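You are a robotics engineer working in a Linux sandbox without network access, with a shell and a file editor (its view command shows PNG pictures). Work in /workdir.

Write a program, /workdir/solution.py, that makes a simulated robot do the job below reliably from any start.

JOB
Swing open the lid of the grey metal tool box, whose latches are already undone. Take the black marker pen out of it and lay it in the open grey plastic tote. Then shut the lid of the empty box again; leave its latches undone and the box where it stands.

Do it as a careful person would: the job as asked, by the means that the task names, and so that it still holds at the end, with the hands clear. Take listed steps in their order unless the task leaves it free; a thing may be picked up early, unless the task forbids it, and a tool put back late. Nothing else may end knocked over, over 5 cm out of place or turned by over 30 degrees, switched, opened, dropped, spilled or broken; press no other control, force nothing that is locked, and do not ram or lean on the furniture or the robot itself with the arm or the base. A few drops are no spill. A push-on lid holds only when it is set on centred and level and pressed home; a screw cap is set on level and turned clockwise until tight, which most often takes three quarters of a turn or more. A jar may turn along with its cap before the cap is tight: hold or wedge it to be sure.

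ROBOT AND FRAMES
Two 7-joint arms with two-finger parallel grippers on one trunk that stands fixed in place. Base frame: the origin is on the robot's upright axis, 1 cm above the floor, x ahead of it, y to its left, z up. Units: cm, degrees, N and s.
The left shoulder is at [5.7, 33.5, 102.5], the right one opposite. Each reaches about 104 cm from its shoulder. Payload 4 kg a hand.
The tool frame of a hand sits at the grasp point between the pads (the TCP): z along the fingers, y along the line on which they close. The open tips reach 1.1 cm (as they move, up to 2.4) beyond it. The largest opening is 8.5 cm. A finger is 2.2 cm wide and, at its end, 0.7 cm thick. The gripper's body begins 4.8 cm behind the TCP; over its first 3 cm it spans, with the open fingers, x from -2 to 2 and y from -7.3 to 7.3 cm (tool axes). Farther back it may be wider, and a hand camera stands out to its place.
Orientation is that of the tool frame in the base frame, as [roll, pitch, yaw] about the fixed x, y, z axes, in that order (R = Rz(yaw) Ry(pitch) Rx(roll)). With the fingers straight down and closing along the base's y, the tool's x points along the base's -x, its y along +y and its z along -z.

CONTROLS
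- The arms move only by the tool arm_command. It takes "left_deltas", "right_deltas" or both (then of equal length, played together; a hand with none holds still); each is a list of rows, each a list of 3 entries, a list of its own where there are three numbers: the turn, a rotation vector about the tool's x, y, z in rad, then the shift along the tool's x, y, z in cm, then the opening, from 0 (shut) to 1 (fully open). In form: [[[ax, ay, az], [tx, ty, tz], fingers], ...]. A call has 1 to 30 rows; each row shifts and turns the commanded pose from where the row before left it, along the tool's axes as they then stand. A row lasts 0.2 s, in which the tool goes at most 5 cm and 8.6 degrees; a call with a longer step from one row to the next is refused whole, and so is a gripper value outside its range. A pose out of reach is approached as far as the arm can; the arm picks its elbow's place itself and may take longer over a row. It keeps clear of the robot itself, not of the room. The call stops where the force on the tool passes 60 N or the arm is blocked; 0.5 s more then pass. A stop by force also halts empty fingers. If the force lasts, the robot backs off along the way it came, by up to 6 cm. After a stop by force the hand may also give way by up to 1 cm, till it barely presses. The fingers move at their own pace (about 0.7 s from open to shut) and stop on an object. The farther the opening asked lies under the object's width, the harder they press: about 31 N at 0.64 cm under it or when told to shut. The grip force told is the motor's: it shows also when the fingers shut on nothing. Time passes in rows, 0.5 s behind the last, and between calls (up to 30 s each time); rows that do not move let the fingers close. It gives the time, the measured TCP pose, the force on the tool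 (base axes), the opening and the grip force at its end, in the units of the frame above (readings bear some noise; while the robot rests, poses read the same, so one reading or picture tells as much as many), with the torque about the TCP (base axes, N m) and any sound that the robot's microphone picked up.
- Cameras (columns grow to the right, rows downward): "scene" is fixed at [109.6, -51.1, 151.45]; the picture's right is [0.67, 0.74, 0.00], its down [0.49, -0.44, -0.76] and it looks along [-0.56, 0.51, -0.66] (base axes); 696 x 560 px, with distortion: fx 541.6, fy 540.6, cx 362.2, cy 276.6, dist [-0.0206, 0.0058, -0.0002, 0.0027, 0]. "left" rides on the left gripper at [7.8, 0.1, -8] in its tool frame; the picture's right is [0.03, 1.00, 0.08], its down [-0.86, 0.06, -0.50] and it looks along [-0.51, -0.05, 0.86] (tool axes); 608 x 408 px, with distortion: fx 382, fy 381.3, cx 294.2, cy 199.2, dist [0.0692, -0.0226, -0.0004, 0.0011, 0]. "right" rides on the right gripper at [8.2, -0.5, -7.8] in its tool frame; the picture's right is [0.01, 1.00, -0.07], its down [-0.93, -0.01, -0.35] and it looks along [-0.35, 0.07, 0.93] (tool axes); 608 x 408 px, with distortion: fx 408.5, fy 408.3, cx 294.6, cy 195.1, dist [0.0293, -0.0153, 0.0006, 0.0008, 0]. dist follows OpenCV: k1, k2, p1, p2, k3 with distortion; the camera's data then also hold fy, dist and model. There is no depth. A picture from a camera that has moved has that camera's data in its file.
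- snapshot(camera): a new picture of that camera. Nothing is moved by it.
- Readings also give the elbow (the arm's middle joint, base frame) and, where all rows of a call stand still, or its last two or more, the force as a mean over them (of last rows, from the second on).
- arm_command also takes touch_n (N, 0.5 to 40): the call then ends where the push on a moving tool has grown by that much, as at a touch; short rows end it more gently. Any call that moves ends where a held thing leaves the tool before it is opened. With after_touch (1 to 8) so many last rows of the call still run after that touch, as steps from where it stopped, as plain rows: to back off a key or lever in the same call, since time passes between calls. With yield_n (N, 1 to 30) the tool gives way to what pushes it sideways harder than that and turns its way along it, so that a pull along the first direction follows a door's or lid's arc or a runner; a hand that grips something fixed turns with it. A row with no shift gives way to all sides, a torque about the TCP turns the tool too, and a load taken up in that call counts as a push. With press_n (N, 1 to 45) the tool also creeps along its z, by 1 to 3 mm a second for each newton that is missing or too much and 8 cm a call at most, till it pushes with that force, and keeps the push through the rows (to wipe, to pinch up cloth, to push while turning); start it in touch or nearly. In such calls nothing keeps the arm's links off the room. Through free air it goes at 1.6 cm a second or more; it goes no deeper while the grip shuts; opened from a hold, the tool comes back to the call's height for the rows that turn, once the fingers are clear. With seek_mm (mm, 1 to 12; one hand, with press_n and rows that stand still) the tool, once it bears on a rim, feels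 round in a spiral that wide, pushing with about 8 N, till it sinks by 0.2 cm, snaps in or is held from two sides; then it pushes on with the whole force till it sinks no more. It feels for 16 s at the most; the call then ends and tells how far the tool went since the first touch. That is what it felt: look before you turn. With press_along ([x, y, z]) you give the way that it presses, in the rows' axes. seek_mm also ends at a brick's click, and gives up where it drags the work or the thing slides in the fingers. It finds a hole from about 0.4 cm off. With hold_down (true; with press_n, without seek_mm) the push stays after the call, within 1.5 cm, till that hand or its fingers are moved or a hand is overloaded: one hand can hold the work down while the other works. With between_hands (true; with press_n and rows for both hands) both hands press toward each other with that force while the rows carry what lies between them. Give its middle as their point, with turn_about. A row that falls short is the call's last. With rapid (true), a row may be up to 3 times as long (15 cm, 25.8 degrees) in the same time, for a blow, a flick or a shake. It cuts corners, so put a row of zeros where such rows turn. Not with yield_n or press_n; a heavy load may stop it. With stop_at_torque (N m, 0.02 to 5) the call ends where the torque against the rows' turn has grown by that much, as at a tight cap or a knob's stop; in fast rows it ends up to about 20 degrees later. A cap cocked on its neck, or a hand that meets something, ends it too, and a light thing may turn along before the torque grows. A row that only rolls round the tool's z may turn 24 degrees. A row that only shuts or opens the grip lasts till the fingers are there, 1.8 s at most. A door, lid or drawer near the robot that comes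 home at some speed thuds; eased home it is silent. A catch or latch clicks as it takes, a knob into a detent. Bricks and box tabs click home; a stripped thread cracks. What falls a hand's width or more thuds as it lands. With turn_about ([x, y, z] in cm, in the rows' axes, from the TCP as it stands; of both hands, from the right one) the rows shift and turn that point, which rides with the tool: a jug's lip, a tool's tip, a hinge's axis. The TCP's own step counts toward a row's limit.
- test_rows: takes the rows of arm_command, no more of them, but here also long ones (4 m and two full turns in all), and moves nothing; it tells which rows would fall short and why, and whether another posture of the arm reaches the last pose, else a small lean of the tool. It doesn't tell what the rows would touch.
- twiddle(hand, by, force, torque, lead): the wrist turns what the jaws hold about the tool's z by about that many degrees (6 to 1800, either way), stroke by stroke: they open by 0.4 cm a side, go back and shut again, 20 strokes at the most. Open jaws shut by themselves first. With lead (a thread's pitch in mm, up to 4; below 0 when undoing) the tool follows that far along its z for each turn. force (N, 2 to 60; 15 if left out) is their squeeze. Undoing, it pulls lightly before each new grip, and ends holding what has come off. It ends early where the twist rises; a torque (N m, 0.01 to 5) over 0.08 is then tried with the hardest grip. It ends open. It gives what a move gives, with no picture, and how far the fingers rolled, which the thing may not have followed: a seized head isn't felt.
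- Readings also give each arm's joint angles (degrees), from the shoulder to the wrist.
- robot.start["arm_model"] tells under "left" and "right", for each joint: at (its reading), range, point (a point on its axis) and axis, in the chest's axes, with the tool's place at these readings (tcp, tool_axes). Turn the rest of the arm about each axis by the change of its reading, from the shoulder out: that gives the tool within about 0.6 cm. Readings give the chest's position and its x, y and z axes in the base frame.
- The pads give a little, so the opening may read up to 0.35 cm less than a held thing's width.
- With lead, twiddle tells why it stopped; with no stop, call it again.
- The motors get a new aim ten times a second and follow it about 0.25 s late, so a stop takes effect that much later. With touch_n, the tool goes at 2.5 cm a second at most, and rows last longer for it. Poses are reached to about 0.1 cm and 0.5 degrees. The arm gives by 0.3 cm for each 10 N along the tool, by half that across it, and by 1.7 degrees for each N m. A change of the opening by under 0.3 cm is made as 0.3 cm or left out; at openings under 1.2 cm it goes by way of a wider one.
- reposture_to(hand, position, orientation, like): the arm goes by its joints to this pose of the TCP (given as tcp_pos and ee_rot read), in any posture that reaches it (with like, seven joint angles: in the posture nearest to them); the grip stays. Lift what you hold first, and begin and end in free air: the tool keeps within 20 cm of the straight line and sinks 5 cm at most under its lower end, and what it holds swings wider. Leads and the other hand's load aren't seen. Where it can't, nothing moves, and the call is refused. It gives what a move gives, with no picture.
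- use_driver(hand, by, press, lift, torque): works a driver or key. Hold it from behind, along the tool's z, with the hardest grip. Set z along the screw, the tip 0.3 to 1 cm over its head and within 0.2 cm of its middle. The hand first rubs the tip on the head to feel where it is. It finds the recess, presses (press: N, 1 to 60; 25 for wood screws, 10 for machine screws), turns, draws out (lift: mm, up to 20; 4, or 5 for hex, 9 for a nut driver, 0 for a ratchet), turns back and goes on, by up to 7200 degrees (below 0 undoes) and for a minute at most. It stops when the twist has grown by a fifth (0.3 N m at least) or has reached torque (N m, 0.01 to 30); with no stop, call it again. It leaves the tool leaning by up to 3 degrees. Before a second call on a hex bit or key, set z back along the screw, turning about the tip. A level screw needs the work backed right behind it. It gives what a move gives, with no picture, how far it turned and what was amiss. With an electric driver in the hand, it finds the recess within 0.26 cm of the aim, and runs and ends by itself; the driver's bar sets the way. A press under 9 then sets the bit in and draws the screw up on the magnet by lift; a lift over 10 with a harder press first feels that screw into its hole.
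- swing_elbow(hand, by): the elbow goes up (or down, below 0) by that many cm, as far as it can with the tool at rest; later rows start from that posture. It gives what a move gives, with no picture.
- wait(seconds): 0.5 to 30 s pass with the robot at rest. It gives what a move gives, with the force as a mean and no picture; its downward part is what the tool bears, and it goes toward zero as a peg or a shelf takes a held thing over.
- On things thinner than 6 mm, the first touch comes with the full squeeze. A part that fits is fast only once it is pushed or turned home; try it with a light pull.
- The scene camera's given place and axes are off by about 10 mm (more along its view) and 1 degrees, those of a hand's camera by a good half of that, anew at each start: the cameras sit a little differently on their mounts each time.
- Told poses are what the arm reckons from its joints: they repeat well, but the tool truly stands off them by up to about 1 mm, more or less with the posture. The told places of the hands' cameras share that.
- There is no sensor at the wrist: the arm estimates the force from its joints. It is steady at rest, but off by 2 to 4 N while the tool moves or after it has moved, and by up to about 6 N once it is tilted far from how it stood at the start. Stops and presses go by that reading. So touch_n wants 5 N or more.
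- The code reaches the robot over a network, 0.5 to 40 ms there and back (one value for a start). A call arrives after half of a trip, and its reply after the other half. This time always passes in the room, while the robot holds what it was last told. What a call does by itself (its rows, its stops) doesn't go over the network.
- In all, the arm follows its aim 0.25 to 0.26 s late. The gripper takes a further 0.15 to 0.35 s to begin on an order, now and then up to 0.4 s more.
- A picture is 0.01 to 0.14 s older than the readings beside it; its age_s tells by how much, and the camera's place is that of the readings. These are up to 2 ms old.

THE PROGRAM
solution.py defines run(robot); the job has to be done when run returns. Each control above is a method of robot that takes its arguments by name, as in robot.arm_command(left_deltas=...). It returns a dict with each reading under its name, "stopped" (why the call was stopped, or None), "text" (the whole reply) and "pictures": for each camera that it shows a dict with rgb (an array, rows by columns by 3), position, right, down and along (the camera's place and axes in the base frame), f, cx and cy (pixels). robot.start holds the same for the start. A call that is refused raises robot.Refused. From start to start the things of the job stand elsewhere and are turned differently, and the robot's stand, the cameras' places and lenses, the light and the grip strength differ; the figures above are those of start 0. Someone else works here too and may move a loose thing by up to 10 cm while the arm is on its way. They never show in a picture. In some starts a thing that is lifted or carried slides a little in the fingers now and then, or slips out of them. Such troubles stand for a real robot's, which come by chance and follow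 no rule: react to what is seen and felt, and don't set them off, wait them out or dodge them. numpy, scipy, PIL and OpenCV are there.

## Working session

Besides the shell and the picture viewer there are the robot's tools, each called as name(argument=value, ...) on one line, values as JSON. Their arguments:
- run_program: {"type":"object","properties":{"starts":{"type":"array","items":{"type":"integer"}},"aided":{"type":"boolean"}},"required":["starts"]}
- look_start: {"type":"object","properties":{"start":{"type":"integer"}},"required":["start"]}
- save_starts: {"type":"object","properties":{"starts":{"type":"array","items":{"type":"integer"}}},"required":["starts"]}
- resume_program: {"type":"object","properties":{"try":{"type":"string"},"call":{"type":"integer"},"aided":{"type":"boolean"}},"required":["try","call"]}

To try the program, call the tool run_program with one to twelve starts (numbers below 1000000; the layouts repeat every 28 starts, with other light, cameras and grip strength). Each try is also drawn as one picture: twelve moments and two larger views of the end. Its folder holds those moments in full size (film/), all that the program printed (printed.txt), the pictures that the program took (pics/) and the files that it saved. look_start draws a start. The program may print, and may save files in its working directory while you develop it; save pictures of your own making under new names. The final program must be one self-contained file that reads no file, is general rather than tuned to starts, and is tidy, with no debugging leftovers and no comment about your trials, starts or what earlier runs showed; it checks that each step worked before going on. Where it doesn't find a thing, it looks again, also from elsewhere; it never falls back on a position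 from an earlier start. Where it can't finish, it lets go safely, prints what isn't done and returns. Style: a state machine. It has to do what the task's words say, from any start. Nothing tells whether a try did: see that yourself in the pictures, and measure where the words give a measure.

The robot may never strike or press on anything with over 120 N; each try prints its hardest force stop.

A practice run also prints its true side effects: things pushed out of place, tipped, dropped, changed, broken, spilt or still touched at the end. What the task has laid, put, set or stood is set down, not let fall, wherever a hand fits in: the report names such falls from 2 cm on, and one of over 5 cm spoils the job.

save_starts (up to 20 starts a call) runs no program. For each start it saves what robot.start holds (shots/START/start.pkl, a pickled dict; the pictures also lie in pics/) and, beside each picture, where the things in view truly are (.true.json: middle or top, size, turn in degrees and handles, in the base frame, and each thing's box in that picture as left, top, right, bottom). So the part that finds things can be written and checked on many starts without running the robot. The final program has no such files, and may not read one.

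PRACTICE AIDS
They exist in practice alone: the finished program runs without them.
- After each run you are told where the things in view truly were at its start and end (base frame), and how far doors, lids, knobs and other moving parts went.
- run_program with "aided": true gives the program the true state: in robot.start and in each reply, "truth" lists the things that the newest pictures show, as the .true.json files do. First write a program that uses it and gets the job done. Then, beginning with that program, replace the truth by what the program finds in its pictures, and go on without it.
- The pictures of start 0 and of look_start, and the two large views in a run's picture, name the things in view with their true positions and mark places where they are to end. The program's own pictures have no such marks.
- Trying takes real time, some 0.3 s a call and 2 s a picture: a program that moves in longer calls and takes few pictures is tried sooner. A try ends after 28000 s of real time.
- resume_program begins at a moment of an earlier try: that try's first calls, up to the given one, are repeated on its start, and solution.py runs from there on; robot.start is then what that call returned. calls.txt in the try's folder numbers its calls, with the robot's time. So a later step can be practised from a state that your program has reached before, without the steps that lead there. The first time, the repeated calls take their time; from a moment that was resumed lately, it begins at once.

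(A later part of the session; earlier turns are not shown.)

```bash
cd /workdir && cat src/f_job.py
```

```text
# ------------------------------------------------------------------------------- the job

BENCH_HEIGHT = 76.0
BOX_LOOKOUTS = ((57, 22), (55, 38), (55, 4), (64, 22), (48, 22))
TOTE_LOOKOUTS = ((58, -16), (52, -24), (62, -6))
TOTE_WATCH = ((34, -42, BENCH_HEIGHT + 55), (62, -22, BENCH_HEIGHT + 10), 100)
BOX_VIEWS = (((-19, 10, 36), -2, 55), ((-20, -10, 36), 2, -75), ((-25, 0, 33), 0, 0))
EYES_OVER_BOX = ((-15, 6), (-6, -6), (-15, -11), (-6, 13), (-4, -23), (-17, -22), (-28, -23))
EYES_OVER_TOTE = ((-7, -1), (2, 8), (-8, 12), (2, -6))
NUDGED = np.array([0.5, 0.5, 0.03, 0.3, 0.0005])
LYING = np.array([0.5, 0.5, 0.02, 5, 0.1])
MAX_VISITS = 8


def is_box(outline):
    return outline.support() > 0.72 and min(outline.support("lid"), max(
        outline.support("handle"), outline.support("rim"))) > 0.6


def is_tote(outline):
    return outline.visible.mean() > 0.5 and outline.support() > 0.65


class Job:
    """The state machine: each state is a method that returns the next one."""

    def __init__(self, robot):
        self.robot = robot
        self.left, self.right = Arm(robot, "left"), Arm(robot, "right")
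        self.hand = self.right
        self.rests = {self.left: self.left.home, self.right: self.right.viewing(*TOTE_WATCH)}
        self.box = self.tote = self.watched_tote = self.pen = self.pen_last_at = None
        self.contact = self.held = self.laying = None
        self.clutter, self.failed_poses = [], []
        self.lid_open = self.pen_seen_again = self.pen_released = self.pen_laid = self.pen_given_up = False

    def run(self):
        state, visits = self.stand_aside, Counter()
        while state:
            visits[state] += 1
            if visits[state] > MAX_VISITS * (3 if state in (self.check_box, self.find_pen, self.reach_pen) else 1):
                state = self.give_up
            try:
                state = state()
            except self.robot.Refused as refusal:
                print(f"{state.__name__}: {refusal}")
                state = None if state == self.give_up else self.give_up
        self.report()

    def report(self):
        undone = [text for text, done in (("the marker pen isn't laid in the tote", self.pen_laid),
                                          ("the lid isn't shut", not self.lid_open)) if not done]
        print("Not done: " + "; ".join(undone) if undone else "Done: the pen is in the tote, the lid is shut.")

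    # What is known of the scene

    @property
    def bench_z(self):
        return self.box.world(Box.FOOT * Z)[2]

    @property
    def carry_height(self):
        return max(self.box.origin[2], self.tote.origin[2]) + 3.0

    @property
    def obstacles(self):
        return open_box_obstacles(self.box) + tote_obstacles(self.tote, self.clutter)

    def over_box(self, point):
        x, y, _ = self.box.local(point)
        return Box.FRONT < x < Box.BACK and abs(y) < Box.HALF

    def over_tote(self, point):
        return (np.abs(self.tote.local(point)[:2]) + Tote.RIM_WIDTH < (Tote.HALF_X, Tote.HALF_Y)).all()

    def in_tote(self, pen):
        return all(map(self.over_tote, pen.points())) and pen.origin[2] < self.tote.origin[2] - 3

    def floor_under(self, point):
        if self.over_box(point):
            return self.box.world(Box.FLOOR * Z)[2]
        return self.bench_z + Tote.FLOOR * self.over_tote(point)

    def roomy_spot_near(self, point):
        """The middle of the box or the tote, or the near end of the gap between them."""
        if self.over_box(point):
            return self.box.world((Box.FRONT / 2, np.clip(self.box.local(point)[1], -10, 10), 0))
        if self.over_tote(point):
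            return self.tote.origin
        near_corners = self.box.world((Box.FRONT, -Box.HALF, 0)), self.tote.world((-Tote.HALF_X, Tote.HALF_Y, 0))
        return np.mean(near_corners, axis=0) + 4 * self.box.axes[:, 0]

    def holds_pen(self):
        return PEN_WIDTH[0] < self.hand.opening < PEN_WIDTH[1] and "left the tool" not in self.hand.reply["text"]

    # Looking and feeling

    def look(self, eye, at, heading):
        if not self.held:
            self.use(self.left, MAX_OPENING)
        self.hand.travel(self.hand.viewing(eye, at, heading))
        return self.hand.shoot(self.held)

    def sight_box(self, shot, near, span, yaw_span, scales, freedom):
        """Find the box, shut or open, in a shot and note its place and state; False if it isn't seen."""
        fits = [(*search(shot, model, near, span, yaw_span, scales, freedom), is_open)
                for model, is_open in ((Box.shut_edges, False), (Box.open_edges, True))]
        fits = [fit for fit in fits if is_box(fit[1])]
        if fits:
            self.box, _, self.lid_open = max(fits, key=lambda fit: fit[1].support())
        return bool(fits)

    def sight_box_again(self, shot):
        return self.sight_box(shot, self.box, 12, 24, [self.box.scale], SLIDING)

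    def sight_lip(self):
        """Poise the hand before the lip and fit the box again; gives the outline, or None if it moved."""
        model, angle = (Box.open_edges, Box.OPEN) if self.lid_open else (Box.shut_edges, 0)
        self.hand.opening_asked = MAX_OPENING
        if not self.hand.travel(lip_pose(self.hand, self.box, angle).drawn_back(POISE)):
            return None
        shot = self.hand.shoot()
        place = refine([shot], model, self.box, NUDGED, (9, 5, 3))
        outline = Outline(shot, model, place).match(3)
        if outline.support() < 0.55 or max(outline.support("lip"), outline.support("handle")) < 0.35:
            return None
        self.box = place
        return outline

    def feel_lid(self):
        """The height of the shut lid's top by a light touch, or None if it isn't where it was seen."""
        hand, tip = self.hand, tip_reach(MAX_OPENING)
        seen = Pose(self.box.world((Box.FRONT + 3.5, 0, Box.TOP)) + tip * Z, hand_axes(self.box.yaw, 0))
        if not hand.travel(seen.shifted(1.3 * Z)):
            return None
        hand.move([seen.shifted(-1.2 * Z)], 0.12, touch_n=8)
        touched, felt = hand.reply["stopped"], hand.pose.origin[2]
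        hand.move([seen.shifted(4 * Z)], 2.0)
        return felt - tip if touched and abs(felt - seen.origin[2]) < 0.8 else None

    def watch_tote(self):
        """The tote's place as the resting right hand's camera sees it, or None."""
        place, outline = search(self.right.shoot(), Tote.edges, self.tote, 13, 21, [self.tote.scale],
                                np.array([3, 3, 0.02, 5, 0.02]))
        return place if outline.support() > 0.5 else None

    def pen_lookouts(self):
        """Views of box, tote and the bench round them, the nearest to the pen's last place first."""
        box, tote = self.box, self.tote
        views = [(box.world((x, y, 0)) + 35 * Z, box.world((-13, y, Box.FLOOR)), box.yaw) for x, y in EYES_OVER_BOX]
        views += [(tote.world((x, y, 0)) + 35 * Z, tote.world((-3, y - 3, -Tote.HEIGHT)), tote.yaw - 30)
                  for x, y in EYES_OVER_TOTE]
        last = box.world(Box.FRONT / 2 * X) if self.pen_last_at is None else self.pen_last_at
        return sorted(views, key=lambda view: np.linalg.norm((view[0] - last)[:2]))

    def settled(self, shot, pen):
        """The pen fitted as lying flat on what is under it, if it is that low."""
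        middle = np.append(pen.origin[:2], self.floor_under(pen.origin) + Marker.RADIUS)
        if pen.origin[2] > middle[2] + 0.8:
            return pen
        return fit_marker([shot], Marker.along(middle, pen.axis * (1, 1, 0)), LYING)[0]

    def follow_pen(self):
        """Look at the pen from the way in and adjust the contact to it; False if it has gone from there."""
        pen, shown = fit_marker([self.hand.shoot()], self.pen, LYING)
        if not shown or pen.apart(self.pen) > 1.2:
            return self.pen_seen_again
        if self.hand.mount is not None:
            on_pen = self.contact.pose.seen_from(self.pen)
            self.contact = replace(self.contact, pose=Pose(pen.world(on_pen.origin), pen.axes @ on_pen.axes))
            self.pen = pen
        return True

    # Moves that several states share

    def use(self, arm, opening):
        """Make an arm the working one, with this opening from its next move on; the other one goes to rest."""
        if arm is not self.hand:
            self.hand.opening_asked = MAX_OPENING
            self.hand.travel(self.rests[self.hand])
        self.hand, arm.opening_asked = arm, opening

    def rise(self, way_out=0):
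        start = self.hand.aim.shifted(way_out)
        top = carried(start, self.held, self.carry_height) if self.held else start.at_height(self.carry_height + 5)
        return self.hand.move([start, self.hand.raised(start, top.origin[2])], 3.0)

    def let_go(self, opening=RELEASE_OPENING, way_out=0):
        self.pen_last_at, self.held = self.hand.pose.origin, None
        self.hand.grip(opening)
        self.rise(way_out)

    def swing_lid(self, start, ease_from, end):
        """Pinch the lip, lead the lid along its arc, ease it onto its stop and let go."""
        if not self.sight_lip():
            return
        hand, width = self.hand, 2 * Box.LIP_HALF * self.box.scale
        shares = (1 - np.cos(np.linspace(0, np.pi, 30))) / 2
        arc = [lip_pose(hand, self.box, start + share * (ease_from - start)) for share in shares]
        last = [lip_pose(hand, self.box, angle) for angle in np.linspace(ease_from, end, 24)]
        if not hand.can_follow(arc[::2] + last[-1:]):
            hand.unwind()
            return
        if hand.move(arc[:1], 1.0) and abs(hand.grip(width - 1.0) - width) < 0.35 and hand.move(arc):
            hand.move(last, touch_n=7)
        hand.grip(MAX_OPENING)
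        hand.move([hand.aim.drawn_back(POISE)], 2.0)

    # States

    def stand_aside(self):
        """The right arm makes room and keeps its camera on the right half of the bench."""
        self.use(self.left, MAX_OPENING)
        self.hand.unwind()
        return self.find_box

    def find_box(self):
        for x, y in BOX_LOOKOUTS:
            shot = self.look((x, y, BENCH_HEIGHT + 59), (x + 2, y, BENCH_HEIGHT), 0)
            near = Place(np.array([x + 13, y, BENCH_HEIGHT - Box.FOOT]))
            if self.sight_box(shot, near, 22, 36, np.arange(0.86, 1.15, 0.04), UNKNOWN):
                return self.survey_box
        return self.give_up

    def survey_box(self):
        """View the box from several sides and touch it, for its exact place and the camera's mount error."""
        model, outlines = Box.open_edges if self.lid_open else Box.shut_edges, []
        for eye, aside, heading in BOX_VIEWS:
            shot = self.look(self.box.world(eye), self.box.world((-14, aside, Box.TOP)), self.box.yaw + heading)
            place, outline = search(shot, model, self.box, 4, 3, self.box.scale * np.array([0.97, 1, 1.03]), UNKNOWN)
            if not is_box(outline):
                return self.find_box
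            outlines.append(outline)
        pads = find_pads([outline.shot for outline in outlines])
        self.box, self.hand.mount, strain = calibrate(outlines, pads, self.box)
        if strain > 4:
            return self.find_box
        felt_top = None if self.lid_open else self.feel_lid()
        close_up = self.sight_lip()
        if not close_up:
            return self.find_box
        self.box, self.hand.mount, strain = calibrate(outlines + [close_up], pads, self.box, felt_top)
        return self.next_step() if strain < 4 else self.find_box

    def check_box(self):
        box = self.box
        for aside in (0, 7, -7):
            shot = self.look(box.world((-12, aside, 42)), box.world((-10, aside, Box.FLOOR)), box.yaw)
            if self.sight_box_again(shot):
                return self.next_step()
        return self.find_box

    def next_step(self):
        if self.pen_laid or self.pen_given_up:
            return self.shut_lid if self.lid_open else None
        return self.find_tote if self.lid_open else self.open_lid

    def open_lid(self):
        self.swing_lid(0, Box.OPEN - 6, Box.OPEN - 1)
        return self.check_box

    def shut_lid(self):
        self.swing_lid(Box.OPEN, 6, -1.5)
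        return self.check_box

    def find_tote(self):
        scales = [self.tote.scale] if self.tote else np.arange(0.88, 1.13, 0.03)
        freedom = SLIDING if self.tote else np.array([3, 3, 0.3, 5, 0.05])
        for x, y in TOTE_LOOKOUTS:
            near = self.tote or Place(np.array([x + 4, y - 4, self.bench_z + Tote.HEIGHT]))
            shot = self.look((x, y, self.bench_z + 53), (x + 3, y - 5, self.bench_z), -15)
            tote, outline = search(shot, Tote.edges, near, 20, 36, scales, freedom)
            if not is_tote(outline):
                continue
            shot = self.look(tote.world((-2, 3, 38)), tote.world((-2, 0, -Tote.HEIGHT)), tote.yaw - 15)
            tote = refine([shot], Tote.edges, tote, freedom)
            if is_tote(Outline(shot, Tote.edges, tote).match(2)):
                self.tote = tote
                self.clutter = find_clutter(shot, tote, self.bench_z + Tote.FLOOR) + (self.clutter if self.held else [])
                self.watched_tote = self.watch_tote() if self.hand is self.left else None
                return self.carry_pen if self.held else self.find_pen
        return self.give_up

    def find_pen(self):
        """Look from one place after another until two views agree on the pen; also checks the laying."""
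        sightings = []
        for eye, at, heading in self.pen_lookouts():
            shot = self.look(eye, at, heading)
            if not sightings and self.over_box(eye) and self.sight_box_again(shot) and not self.lid_open:
                return self.check_box
            sightings.append((shot, spot_marker(shot, at + Marker.RADIUS * Z)))
            pen = find_marker(sightings)
            if pen and (self.pen or self.over_box(pen.origin) or len(sightings) > 4):
                pen = self.settled(shot, pen)
                self.pen_seen_again = bool(self.contact) and pen.apart(self.pen) < 0.8
                self.failed_poses = self.failed_poses if self.pen_seen_again else []
                self.pen, self.pen_last_at = pen, pen.origin
                self.pen_laid = self.pen_released and self.in_tote(pen)
                return self.check_box if self.pen_laid else self.reach_pen
        return self.give_up

    def reach_pen(self):
        """Bring the hand that suits best to the pen, and make sure on the way that it still lies there."""
        pen, obstacles, height, plans = self.pen, self.obstacles, self.carry_height, []
        floor_z = self.floor_under(pen.origin)
        for arm, liking in ((self.left, 1), (self.right, 0)):
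            pitch = best_pitch(arm, self.tote, self.bench_z + Tote.FLOOR, obstacles, height)
            contacts = [contact for contact in (*pinches(pen, floor_z, pitch), *strokes(pen, self.roomy_spot_near(pen.origin)))
                        if not any(map(contact.pose.turned_like, self.failed_poses))]
            if contact := best_contact(arm, contacts, pen, floor_z, obstacles, height):
                plans.append((contact.merit + liking, arm, contact))
        if not plans:
            print("There is no room for the fingers where the pen lies.")
            return self.give_up
        _, hand, self.contact = max(plans, key=lambda plan: plan[0])
        self.use(hand, self.contact.opening)
        way_out = self.contact.way_out
        if not hand.travel(hand.raised(self.contact.pose.shifted(way_out), height + 8)):
            self.failed_poses.append(self.contact.pose)
            return self.find_pen
        for gap in (way_out, 1.5 * unit(way_out)):
            if not self.follow_pen():
                break
            bend = self.contact.pose.shifted(way_out)
            if not hand.move([bend.at_height(hand.aim.origin[2]), bend, self.contact.pose.shifted(gap)], 2.5):
                self.failed_poses.append(self.contact.pose)
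                break
        else:
            if self.follow_pen():
                return self.take_pen if self.contact.opening else self.draw_pen
            hand.move([bend], 2.5)
        self.rise()
        return self.find_pen

    def draw_pen(self):
        """Press lightly on the pen and draw it to where the fingers have more room."""
        hand, contact = self.hand, self.contact
        self.failed_poses.append(contact.pose)
        hand.move([contact.pose.shifted(0.6 * Z), contact.pose.shifted(-0.8 * Z)], 0.12, touch_n=6)
        pressing = hand.aim.shifted(-0.25 * Z)
        hand.move([pressing, pressing.shifted(contact.stroke)], 0.3)
        hand.move([hand.aim.shifted(1.2 * Z), contact.pose.shifted(1.2 * unit(contact.way_out))], 2.0)
        self.rise(contact.way_out)
        return self.find_pen

    def take_pen(self):
        hand, contact = self.hand, self.contact
        self.failed_poses.append(contact.pose)
        hand.move([contact.pose], 0.2, touch_n=8)
        hand.grip(0)
        if not self.holds_pen():
            self.let_go(contact.opening, contact.way_out)
            return self.find_pen
        self.held, self.pen_released = self.pen.seen_from(hand.pose), False
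        self.rise(contact.way_out)
        return self.carry_pen

    def carry_pen(self):
        """Carry the pen low over the rims, and turn it only once it is over the tote."""
        if not self.holds_pen():
            return self.lost_pen
        hand, height, obstacles = self.hand, self.carry_height, self.obstacles
        spheres = np.vstack([hand.spheres(2 * Marker.RADIUS), pen_spheres(self.held)])
        gates = [Pose(self.tote.world((x, Tote.HALF_Y - 5, 0)), hand.aim.axes).at_height(hand.aim.origin[2])
                 for x in (np.clip(self.tote.local(hand.aim.origin)[0], -6, 6), -6)]
        gates = [] if self.over_tote(hand.aim.origin) else gates
        ways = layings(hand, self.held, self.tote, self.bench_z + Tote.FLOOR, obstacles, height, heading_of(hand.aim))
        for (_, self.laying), gate in product(ways, gates + [hand.aim]):
            above = carried(self.laying[0], self.held, height)
            path = hand.way_to(hand.aim, gate)[1:-1] + hand.way_to(gate, hand.raised(above, gate.origin[2]))
            path = [max(pose, carried(pose, self.held, height), key=lambda p: p.origin[2]) for pose in path] + [above]
            if clearance(swept(path, spheres), obstacles) > 0.8 and hand.can_follow(path):
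                break
        else:
            return self.put_pen_back
        arrived = hand.move(path)
        if not self.holds_pen():
            return self.lost_pen
        if hand is self.left and self.watched_tote:
            now = self.watch_tote()
            if not now or now.apart(self.watched_tote, 15) > 1.2:
                return self.find_tote
        return self.lay_pen if arrived else self.carry_pen

    def lay_pen(self):
        hand, path = self.hand, [pose.shifted(0.15 * Z) for pose in self.laying]
        if self.holds_pen() and hand.move([path[0].shifted(1.5 * Z)], 3.0):
            hand.move(path[:1], 0.15, touch_n=6)
            if path[0].origin[2] > path[-1].origin[2] + 0.3:
                hand.move(path, 0.5, touch_n=20)
        if not self.holds_pen():
            return self.lost_pen
        if hand.pose.origin[2] > path[-1].origin[2] + 1.5:
            self.rise()
            return self.find_tote
        self.pen_released = True
        self.let_go()
        return self.find_pen

    def lost_pen(self):
        print("The pen has slipped out of the fingers.")
        self.contact = None
        self.let_go()
        return self.find_pen

    def put_pen_back(self):
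        """Set the pen down where it was taken."""
        hand, contact = self.hand, self.contact
        bend = contact.pose.shifted(contact.way_out)
        if hand.travel(bend):
            hand.move([contact.pose], 0.3, touch_n=8)
        else:
            hand.move([hand.aim.at_height(contact.pose.origin[2])], 0.5, touch_n=8)
        self.let_go(contact.opening, contact.way_out)
        hand.unwind()
        return self.find_pen

    def give_up(self):
        """Set a held pen down and leave it. An emptied box is still shut."""
        if self.held:
            self.put_pen_back()
        if self.pen and not (self.pen_given_up or self.pen_laid or self.over_box(self.pen_last_at)):
            self.pen_given_up = True
            return self.check_box
        self.hand.grip(MAX_OPENING)
        self.hand.move([self.hand.raised(self.hand.aim, self.hand.home.origin[2])])
        return None


def run(robot):
    Job(robot).run()
```

```bash
cd /workdir && cat dev/hook.py dev/drop.py dev/ev.py && ls runs | tail -20 && cp -r src dev/src_v3
```

```text
# ---- dev hook
import pickle, functools
np.set_printoptions(precision=2, suppress=True, linewidth=170)
_T = {}; _n = [0]; _st = ['']
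_log = open('log.txt', 'w'); _print = print
def print(*a):
    _print(*a, file=_log, flush=True)
    if a and str(a[0])[:1] != ' ' and a[0] != 'STATE': _print(*a)
def _truth(r, tag):
    for t in r.get('truth') or []:
        k = t['name']
        if k in ('marker pen', 'grey tote', 'tool box', 'adjustable spanner') and k in _T:
            o = _T[k]
            if np.linalg.norm(np.subtract(t['centre'], o['centre'])) > 0.18 or abs(t['yaw'] - o['yaw']) > 1.5:
                print('      TRUTH', k, o['centre'], o['yaw'], '->', t['centre'], t['yaw'], t['foot_top_z'])
        _T[k] = t
_shoot = Arm.shoot
def shoot(self, held=None):
    s = _shoot(self, held); _n[0] += 1
    pickle.dump((s.picture, list(_T.values()), {**{k: v for k, v in self.reply.items() if k != 'pictures'}, 'mount': self.mount, 'side': self.side}),
                open(f'p{_n[0]:02d}_{_st[0]}_{self.side[0]}.pkl', 'wb'))
    print('    shot', _n[0], self.side)
    return s
Arm.shoot = shoot
class _Spy:
    def __init__(s, r): s.r = r; s.start = r.start; s.Refused = r.Refused; _truth(r.start, '')
    def __getattr__(s, k):
        def f(**kw):
            r = getattr(s.r, k)(**kw)
            if k == 'test_rows':
                if 'short' in r['text']: print('    test:', r['text'][:200])
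            elif k in ('arm_command', 'reposture_to'):
                h = kw.get('hand') or ('left' if 'left_deltas' in kw else 'right')
                lid = [t['now'] for t in r.get('truth') or [] if t['name'] == 'tool box lid']
                print('   ', k[:3], h[0], r['t'], r[h + '_tcp_pos'], 'F', r[h + '_wrist_force'], 'w', r[h + '_gripper_width'],
                      'q', [round(x) for x in r[h + '_joint angles']], *lid, r['stopped'] or '', *[f'{a}:{v}' for a, v in r.items() if 'sound' in a or 'heard' in a or 'out of reach' in a])
            _truth(r, k)
            return r
        return f
def _wrap(name):
    f = getattr(Job, name)
    @functools.wraps(f)
    def g(self, *a):
        _st[0] = name; print('STATE', name); r = f(self, *a)
        if name in ('survey_box', 'check_box', 'open_lid', 'shut_lid') and self.box:
            print('  box', self.box.origin, round(self.box.yaw, 2), round(self.box.scale, 4), 'open', self.lid_open, 'true', _T.get('tool box lid', {}).get('pivot'), 'mount', self.hand.mount)
        if name == 'find_tote' and self.tote: print('  tote', self.tote.origin, round(self.tote.yaw, 1), round(self.tote.scale, 3), [(p.origin, h) for p, h in self.clutter], 'watched', self.watched_tote and self.watched_tote.origin)
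        if name in ('find_pen', 'take_pen'): print('  pen', self.pen and (self.pen.origin, round(bearing(self.pen.axis)), round(slope(self.pen.axis))), 'held', self.held and (self.held.origin, round(level_pitch(self.held.axis))), 'true', *[_T.get('marker pen', {}).get(k) for k in ('centre', 'yaw')])
        if name == 'reach_pen' and self.contact: c = self.contact; print('  contact', self.hand.side, round(c.merit, 1), [round(heading_of(c.pose)), round(slope(c.pose.axes[:, 0])), round(slope(c.pose.axes[:, 1]))], c.opening, 'along', round(self.pen.local(c.pose.world(2 * Z))[0], 1), c.stroke, c.way_out, 'again', self.pen_seen_again)
        if name == 'carry_pen' and self.laying: print('  spot', self.tote.local(self.laying[0].origin), self.tote.local(self.laying[-1].origin), round(heading_of(self.laying[0]) - self.tote.yaw))
        if name == 'feel_lid': print('  felt', r, 'true', 'tool box' in _T and _T['tool box lid']['pivot'][2] + 4.1 * _T['tool box']['size'][1] / 40); _st[0] = 'survey_box'
        return r
    setattr(Job, name, g)
for _k in 'stand_aside find_box survey_box check_box open_lid shut_lid find_tote find_pen take_pen carry_pen lay_pen lost_pen check_pen give_up feel_lid reach_pen draw_pen put_pen_back'.split():
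    if hasattr(Job, _k): _wrap(_k)
def run(robot):
    Job(_Spy(robot)).run()


# ---- dev: deliberate releases on the way, to practise the recovery
MAX_VISITS = 25
_carry = Job.carry_pen; _drops = [0]; DROPS = 5
def carry_pen(self):
    hand = self.hand
    if _drops[0] >= DROPS or not self.holds_pen(): return _carry(self)
    if not (self.over_box(hand.aim.origin) and np.linalg.norm(self.box.local(hand.aim.origin)[:2] - (-10, 0)) < 7 and abs(self.held.origin[0]) < 2):
        return _carry(self)
    _drops[0] += 1
    rng = np.random.default_rng(int(abs(self.box.origin[0] * 1000)) + _drops[0])
    gate = Pose(self.tote.world((np.clip(self.tote.local(hand.aim.origin)[0], -6, 6), Tote.HALF_Y - 5, 0)), hand.aim.axes).at_height(hand.aim.origin[2])
    d = gate.origin - hand.aim.origin; L = np.linalg.norm(d)
    at = rng.uniform(20 * self.box.scale - 7, L + 1) - 7
    print('   DROP at', round(at + 7 - 20 * self.box.scale, 1), 'gap', round(L - 5 - 20 * self.box.scale, 1))
    mid = hand.aim.shifted(at * unit(d)); rows = hand.rows([mid], 4, 8); hand.aim = mid; hand.opening_asked = 5.0
    rows += hand.rows([mid.shifted(9 * unit(d))], 4, 8)
    hand.reply = self.robot.arm_command(left_deltas=rows); hand.aim = hand.pose
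    return self.lost_pen
Job.carry_pen = carry_pen
_check = Job.check_box
def check_box(self):
    """after a recovery, bring the pen back to the box for the next release"""
    if not self.pen_laid or _drops[0] >= DROPS: return _check(self)
    print('   RECOVERED')
    pen, h = self.pen, self.carry_height; fz = self.floor_under(pen.origin)
    for arm in (self.left, self.right):
        c = best_contact(arm, [c for c in pinches(pen, fz, 22) if c.merit > 1.5], pen, fz, self.obstacles, h)
        if c: break
    else: return _check(self)
    self.use(arm, c.opening); hand = arm
    hand.travel(hand.raised(c.pose, h + 8)); hand.move([c.pose.shifted(1.5 * Z)]); hand.move([c.pose], 0.3, touch_n=8); hand.grip(0)
    self.held = pen.seen_from(hand.pose); self.contact = c; self.rise()
    self.pen_laid = self.pen_released = False
    if not self.holds_pen(): return self.lost_pen
    spot = self.box.world((-10, 0 if arm is self.left else -6, Box.FLOOR)) + 0.9 * Z
    p = lowering(self.held, hand_axes(self.box.yaw + (-90 if arm is self.left else 90), level_pitch(self.held.axis)))[0][-1].shifted(spot)
    ok = hand.travel(carried(p, self.held, h))
    if not self.holds_pen(): return self.lost_pen
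    if not ok: _drops[0] = DROPS; return self.carry_pen
    hand.move([p.shifted(0.4 * Z)]); self.contact = None; self.let_go()
    return self.find_pen
Job.check_box = check_box
import sys,re
for f in sys.argv[1:]:
    print('==',f); show=False
    for l in open(f+'/log.txt'):
        l=l.rstrip()
        if 'DROP' in l or 'left the tool' in l: show=True; print(l[:60] if 'DROP' in l else '   SLIP'); continue
        if 'RECOVERED' in l: show=False; print('   ok'); continue
        if re.match(r'\s+TRUTH (grey|tool|adj)',l):
            v=[float(x) for x in re.findall(r'-?\d+\.\d+',l)]
            if max(abs(v[i]-v[i+4]) for i in range(3))>0.45 or abs((v[3]-v[7]+180)%360-180)>6: print(l[:130])
        if l.startswith(('Done','Not done','There')) or 'test:' in l or 'out of reach' in l or 'passed' in l or 'blocked' in l or 'put_pen_back' in l: print(l[:170])
        if not show: continue
        if l.startswith('  pen') and 'held None' in l: print(re.sub(r'array|[()]| held None','',l))
        if l.startswith('  contact'): print('  ',l)
012_start13
012_start14
012_start15
012_start16
012_start17
012_start19
012_start20
012_start21
012_start22
012_start23
012_start25
012_start26
013_start19
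014_start19
015_start40
015_start41
015_start42
015_start43
015_start44
015_start47
```

```bash
cd /workdir && cat dev/t7.py dev/lib.py dev/base.py | head -200; awk 'length>120{print FILENAME": "FNR": "length}' src/*.py
```

```text
exec(open('/workdir/dev/lib.py').read())
def job(k):
    j=Job(FakeRobot(k)); T=start_truth(k); j.box=true_box(T); t=T['grey tote']; j.tote=Place(np.array(t['centre'][:2]+[t['foot_top_z'][1]]),wrap(t['yaw']+90,180),t['size'][0]/35.5)
    j.clutter=[(Pose(np.array([-9.75,5.85,-.8] if k==12 else [9.2,-6,-.3]),turn(Z,-65)),np.array([3.5,1.4,10.5]))]; return j
def ang(p): return [round(heading_of(p)),round(slope(p.axes[:,0])),round(slope(p.axes[:,1]))]
def one(k):
    out=[]
    j=job(k); b=j.box; t=time.time(); fz=j.bench_z+.35; h=j.carry_height; arms=[Arm(j.robot,s) for s in('left','right')]
    pitch={a:best_pitch(a,j.tote,fz,j.obstacles,h) for a in arms}; gap=-b.local(j.tote.world((0,Tote.HALF_Y,0)))[1]*b.scale-20*b.scale
    out.append(f"{k} pitch {list(pitch.values())} {time.time()-t:.1f}s gap {gap:.1f}")
    def pen(x,y,z,hd,sl,dx=0,dy=0): return Marker.along(b.world((x,y,Box.FLOOR))+b.axes@(dx,dy,z),turn(Z,b.yaw+hd)@turn(Y,-sl)@X)
    def tp(x,y,hd): return Marker.along(np.append(j.tote.world((x,y,0))[:2],fz+.9),turn(Z,j.tote.yaw+hd)@X)
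    for name,p in dict(norm=pen(-10,0,.9,-90,0),lean=pen(-10,-19.7,6.5,-90,66,0,3),front=pen(-19.4,0,.9,-90,0,1),back=pen(-.5,0,.9,-90,0,-1),
        gaplean=pen(-10,-20,6.1,90,66,0,-3),gapfront=pen(-17,-20,.5,0,0,0,-gap+.7),gapback=pen(-3,-20,.5,0,0,0,-gap+.7),rim=pen(-10,-20,12.9*b.scale,-90,0,0,-3),totelean=Marker.along(j.tote.world((0,13,-5)),j.tote.axes@(0,.4,.9)),
        totefar=tp(2.6,-3.3,-135),totewall=tp(0,14.4,0)).items():
        t=time.time(); f=j.floor_under(p.origin); G=[(best_contact(a,[*pinches(p,f,pitch[a]),*strokes(p,j.roomy_spot_near(p.origin))],p,f,j.obstacles,h),a) for a in arms]; G=[g for g in G if g[0]]; t1=time.time()
        if not G: out.append(f"   {name} NONE {t1-t:.1f}s"); continue
        g,a=max(G,key=lambda r:r[0].merit-(r[1].side=='right'))
        if not g.opening: out.append(f"   {name} {a.side} STROKE {ang(g.pose)} m {g.merit:.1f} {g.stroke} out {np.linalg.norm(g.way_out):.0f} {t1-t:.1f}s"); continue
        held=p.seen_from(g.pose); w=layings(a,held,j.tote,fz,j.obstacles,h,heading_of(g.pose))
        out.append(f"   {name} {a.side} {ang(g.pose)} m {g.merit:.1f} o {g.opening} out {np.linalg.norm(g.way_out):.0f} {held.origin} lp {level_pitch(held.axis):.0f} lay {len(w)} {w and (round(w[0][0],1).item(),ang(w[0][1][0]))} {t1-t:.1f}s {time.time()-t1:.1f}s")
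    return '\n'.join(out)
if __name__=='__main__':
    from multiprocessing import Pool
    for r in Pool(2).map(one,[int(a) for a in sys.argv[1:]]): print(r)
import pickle,glob,json,sys,time
exec(''.join(open(f).read() for f in sorted(glob.glob('/workdir/src/*.py'))))
np.set_printoptions(precision=2,suppress=True,linewidth=170)
def mkshot(p,l,h='left',mount=None):
    R=Rotation.from_euler('xyz',l[h+'_ee_rot'],degrees=True).as_matrix()
    return Shot(p,mount,Pose(np.array(l[h+'_tcp_pos']),R),[corners(b) for b in finger_blocks(l[h+'_gripper_width'],0.7 if mount is None else 0.15)])
def load(f,mount=None):
    p,t,l=pickle.load(open(f,'rb')); return mkshot(p,l,mount=mount),{x['name']:x for x in t or []},l
def start_truth(s):
    T={}
    for k in (s%28,s%28+28):
        for f in glob.glob(f'/workdir/shots/{k}/pics/*.true.json'):
            for t in json.load(open(f))['things']: T[t['name']]=t
    return T
def true_box(T,T0=None):
    L=T['tool box lid']; T0=T0 or T
    d=np.array(T0['left tool box latch']['pivot'])-T0['right tool box latch']['pivot']
    s=T0['tool box']['size'][1]/40 if 'tool box' in T0 else np.linalg.norm(d)/22.56
    return Place(np.array(L['pivot']),np.degrees(np.arctan2(-d[0],d[1])),s)
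def draw(outs,txt=''):
    im=np.clip(outs[0].shot.rgb[...,::-1]*(0.9+0.4*outs[0].shot.clear[...,None]),0,255).astype(np.uint8).copy()
    for o in outs:
        for p,f,v in zip(o.pixels,o.found,o.visible):
            if v: cv2.circle(im,tuple(np.rint(p*16).astype(int)),24,(0,255,0) if f else (0,0,255),-1,cv2.LINE_AA,4)
    cv2.putText(im,txt,(4,18),0,0.6,(0,255,255),2); return im
def sheet(ims,nc=3,sc=1,out='/workdir/dev/v.png'):
    ims=[cv2.resize(i,None,fx=sc,fy=sc,interpolation=cv2.INTER_AREA) for i in ims]
    while len(ims)%nc: ims.append(ims[0]*0)
    cv2.imwrite(out,np.vstack([np.hstack(ims[i:i+nc]) for i in range(0,len(ims),nc)]))
def err(p,q): return np.r_[p.origin-q.origin,p.yaw-q.yaw,100*(p.scale-q.scale)]

class FakeRobot:
    def __init__(s,k): s.start=pickle.load(open(f'/workdir/shots/{k}/start.pkl','rb'))
import numpy as np, cv2, pickle
from scipy.spatial.transform import Rotation as Rot
def rx(a): return Rot.from_euler('x',a,degrees=True).as_matrix()
def ry(a): return Rot.from_euler('y',a,degrees=True).as_matrix()
def rz(a): return Rot.from_euler('z',a,degrees=True).as_matrix()
DOWN=np.diag([-1.,1,-1])
class B:
    def __init__(s,robot):
        s.r=robot; s.last=robot.start; s.g={h:min(1,s.last[h+'_gripper_width']/8.5) for h in('left','right')}; s.n=0; s.cmd={h:s.pose(h) for h in s.g}
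    def pose(s,h): return np.array(s.last[h+'_tcp_pos']),Rot.from_euler('xyz',s.last[h+'_ee_rot'],degrees=True).as_matrix()
    def rows(s,h,poses,step=4,turn=8,g=None):
        p,R=s.cmd[h]; rows=[]
        if g is not None: s.g[h]=g
        for q,S in poses:
            q=np.array(q,float); rv=Rot.from_matrix(R.T@S).as_rotvec()
            n=max(1,int(np.ceil(max(np.linalg.norm(q-p)/step,np.degrees(np.linalg.norm(rv))/turn))))
            d=(q-p)/n
            for i in range(n):
                rows.append([(rv/n).tolist(),(R.T@d).tolist(),s.g[h]]); R=R@Rot.from_rotvec(rv/n).as_matrix()
            p=q
        return rows
    def go(s,h,poses,step=4,turn=8,g=None,tag='',**kw):
        rows=s.rows(h,poses,step,turn,g)
        for i in range(0,len(rows),30):
            s.last=s.r.arm_command(**{h+'_deltas':rows[i:i+30]},**kw)
            far=[v for k,v in s.last.items() if 'out of reach' in k]
            if s.last['stopped'] or far: print(far); s.cmd[h]=s.pose(h); break
        else: s.cmd[h]=(np.array(poses[-1][0],float),poses[-1][1])
        s.show(h,tag,poses[-1]); return s.last
    def show(s,h,tag,t=None):
        p,R=s.pose(h); L=s.last
        e='' if t is None else f"err {np.round(p-t[0],2)} {np.degrees(Rot.from_matrix(R.T@t[1]).magnitude()):.1f}"
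        print(tag,h,'t',L['t'],p,e,'F',L[h+'_wrist_force'],'M',L[h+'_moment'],'w',L[h+'_gripper_width'],L[h+'_gripper_force'],'q',[round(x) for x in L[h+'_joint angles']],L['stopped'],[v for k,v in L.items() if 'sound' in k or 'heard' in k],[t['now'] for t in L.get('truth',[]) if t['name']=='tool box lid'])
    def grip(s,h,g,tag='grip'):
        s.g[h]=g; s.last=s.r.arm_command(**{h+'_deltas':[[[0,0,0],[0,0,0],g]]*2}); s.show(h,tag)
    def snap(s,c,name):
        r=s.r.snapshot(camera=c); pickle.dump((r['pictures'][c],r.get('truth'),{k:v for k,v in s.last.items() if k!='pictures'}),open(name+'.pkl','wb')); return r
def truth(r): return {t['name']:t for t in r['truth']}
src/b_models.py: 75: 121
src/f_job.py: 308: 127
```

```bash
cd /workdir && grep -l draw_pen runs/01[345]*/log.txt; for f in $(grep -l draw_pen runs/01[345]*/log.txt); do echo == $f; grep -B1 -A7 'STATE draw_pen' $f | cut -c1-190 | head -60; done
```

```text
runs/015_start40/log.txt
runs/015_start44/log.txt
== runs/015_start40/log.txt
  contact left -2.1 [-47, 29, -10] 0.0 along -0.3 [-2.45  0.49  0.  ] [0. 0. 5.] again False
STATE draw_pen
    arm l 215.7 [68.43, 13.48, 79.61] F [-2.2, 1.1, -0.3] w 0.0 q [10, 48, -5, 95, -28, 10, 63] 105.0 stopped in row 15 (left hand): the force on the tool changed by as much as was asked; th
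    arm l 218.2 [65.98, 13.89, 79.35] F [-1.6, 0.8, -1.4] w 0.0 q [8, 46, -8, 100, -28, 6, 64] 105.0 
      TRUTH marker pen [70.0, 12.6, 76.5] -91.0 -> [69.8, 12.6, 76.6] -91.0 [75.6, 77.6]
    arm l 219.5 [68.35, 13.38, 80.52] F [-1.7, 0.5, -1.4] w 0.0 q [10, 46, -6, 95, -27, 11, 62] 105.0 
    arm l 221.2 [68.4, 13.51, 95.09] F [-1.9, 1.6, 0.2] w 0.0 q [18, 33, 7, 88, -24, 32, 54] 105.0 
STATE find_pen
    arm l 224.2 [61.07, 19.2, 111.95] F [-2.0, 1.7, -0.3] w 8.53 q [31, 25, 25, 65, -7, 77, -3] 105.0 
--
  contact left -2.0 [56, 13, 24] 0.0 along 0.0 [-2.45  0.47  0.  ] [0. 0. 5.] again True
STATE draw_pen
    arm l 255.4 [68.13, 12.51, 79.43] F [-2.2, 1.0, 0.6] w 0.0 q [38, 50, 25, 92, -28, 17, -60] 105.0 stopped in row 19 (left hand): the force on the tool changed by as much as was asked; th
    arm l 257.9 [65.68, 12.93, 79.3] F [-1.8, 0.2, 0.2] w 0.0 q [38, 48, 24, 97, -28, 13, -59] 105.0 
      TRUTH marker pen [69.8, 12.6, 76.6] -91.0 -> [69.5, 12.6, 76.6] -92.0 [75.4, 77.9]
    arm l 259.0 [68.04, 12.63, 80.72] F [-1.8, 1.4, -0.1] w 0.0 q [39, 49, 26, 91, -27, 20, -60] 105.0 
    arm l 260.7 [68.07, 12.56, 95.26] F [-0.9, 0.0, -0.2] w 0.0 q [44, 38, 36, 83, -20, 39, -65] 105.0 
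STATE find_pen
    arm l 264.9 [61.2, 19.09, 112.13] F [-1.1, -0.4, 0.1] w 8.53 q [31, 25, 24, 64, -6, 77, -3] 105.0 
--
  contact left -2.0 [106, -7, 26] 0.0 along 0.0 [-2.44  0.52  0.  ] [0. 0. 5.] again True
STATE draw_pen
    arm l 297.4 [68.05, 12.57, 79.53] F [-1.6, 1.3, 1.3] w 0.0 q [40, 50, 28, 92, -34, 18, -99] 105.0 stopped in row 19 (left hand): the force on the tool changed by as much as was asked; th
    arm l 299.9 [65.5, 13.05, 79.35] F [-0.6, -0.8, -0.6] w 0.0 q [40, 48, 27, 97, -35, 15, -98] 105.0 
      TRUTH marker pen [69.6, 12.6, 76.6] -91.0 -> [69.3, 12.6, 76.7] -92.0 [75.3, 78.1]
    arm l 301.1 [67.82, 12.55, 80.68] F [-1.6, 0.5, -1.1] w 0.0 q [40, 49, 30, 92, -34, 20, -99] 105.0 
    arm l 302.8 [67.88, 12.52, 95.18] F [-0.5, 0.4, 0.0] w 0.0 q [47, 39, 41, 84, -26, 40, -106] 105.0 
STATE find_pen
    arm l 308.1 [61.29, 19.12, 112.06] F [-0.8, 0.1, 0.2] w 8.53 q [28, 25, 21, 63, -5, 78, -4] 105.0 
--
  contact left -2.0 [72, 7, 26] 0.0 along 0.0 [-2.45  0.52  0.  ] [0. 0. 5.] again True
STATE draw_pen
    arm l 339.3 [67.4, 12.63, 79.37] F [-1.4, 0.9, 0.8] w 0.0 q [36, 49, 22, 93, -22, 16, -78] 105.0 stopped in row 19 (left hand): the force on the tool changed by as much as was asked; the
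    arm l 341.8 [64.89, 13.15, 79.07] F [0.0, -0.6, -0.8] w 0.0 q [37, 47, 21, 98, -23, 12, -77] 105.0 
      TRUTH marker pen [69.3, 12.6, 76.7] -92.0 -> [68.7, 12.8, 76.7] -92.0 [75.4, 78.0]
    arm l 343.0 [67.46, 12.69, 80.6] F [-2.1, 0.4, -0.5] w 0.0 q [37, 48, 23, 93, -22, 17, -78] 105.0 
    arm l 344.7 [67.5, 12.68, 95.06] F [-1.2, 1.3, 0.4] w 0.0 q [42, 36, 32, 85, -17, 37, -82] 105.0 
STATE find_pen
    arm l 348.8 [61.11, 19.13, 111.92] F [-0.6, 0.1, -0.6] w 8.53 q [27, 25, 18, 64, -3, 77, -5] 105.0 
== runs/015_start44/log.txt
  contact left -1.9 [47, 15, 15] 0.0 along -2.5 [-2.5   0.05  0.  ] [0. 0. 5.] again False
STATE draw_pen
    arm l 141.3 [63.11, 16.9, 79.24] F [0.1, -0.3, -0.6] w 0.0 q [19, 44, -1, 98, 29, 20, -95] 105.0 stopped in row 20 (left hand): the force on the tool changed by as much as was asked; the
    arm l 143.8 [60.55, 16.96, 78.97] F [0.8, 1.7, 1.3] w 0.0 q [22, 42, 2, 103, 30, 16, -98] 105.0 
      TRUTH marker pen [64.8, 14.6, 76.5] -85.0 -> [64.2, 14.6, 76.5] -86.0 [75.3, 77.8]
    arm l 144.9 [63.1, 16.97, 80.57] F [-0.2, 1.7, -0.4] w 0.0 q [18, 43, -3, 97, 28, 22, -93] 105.0 
    arm l 146.6 [63.08, 16.91, 94.93] F [-0.3, -0.5, -0.2] w 0.0 q [13, 31, -11, 88, 22, 43, -84] 105.0 
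STATE find_pen
    arm l 150.7 [57.79, 17.04, 111.09] F [0.0, 0.4, 0.1] w 8.47 q [5, 20, -25, 76, 20, 69, -28] 105.0 
```

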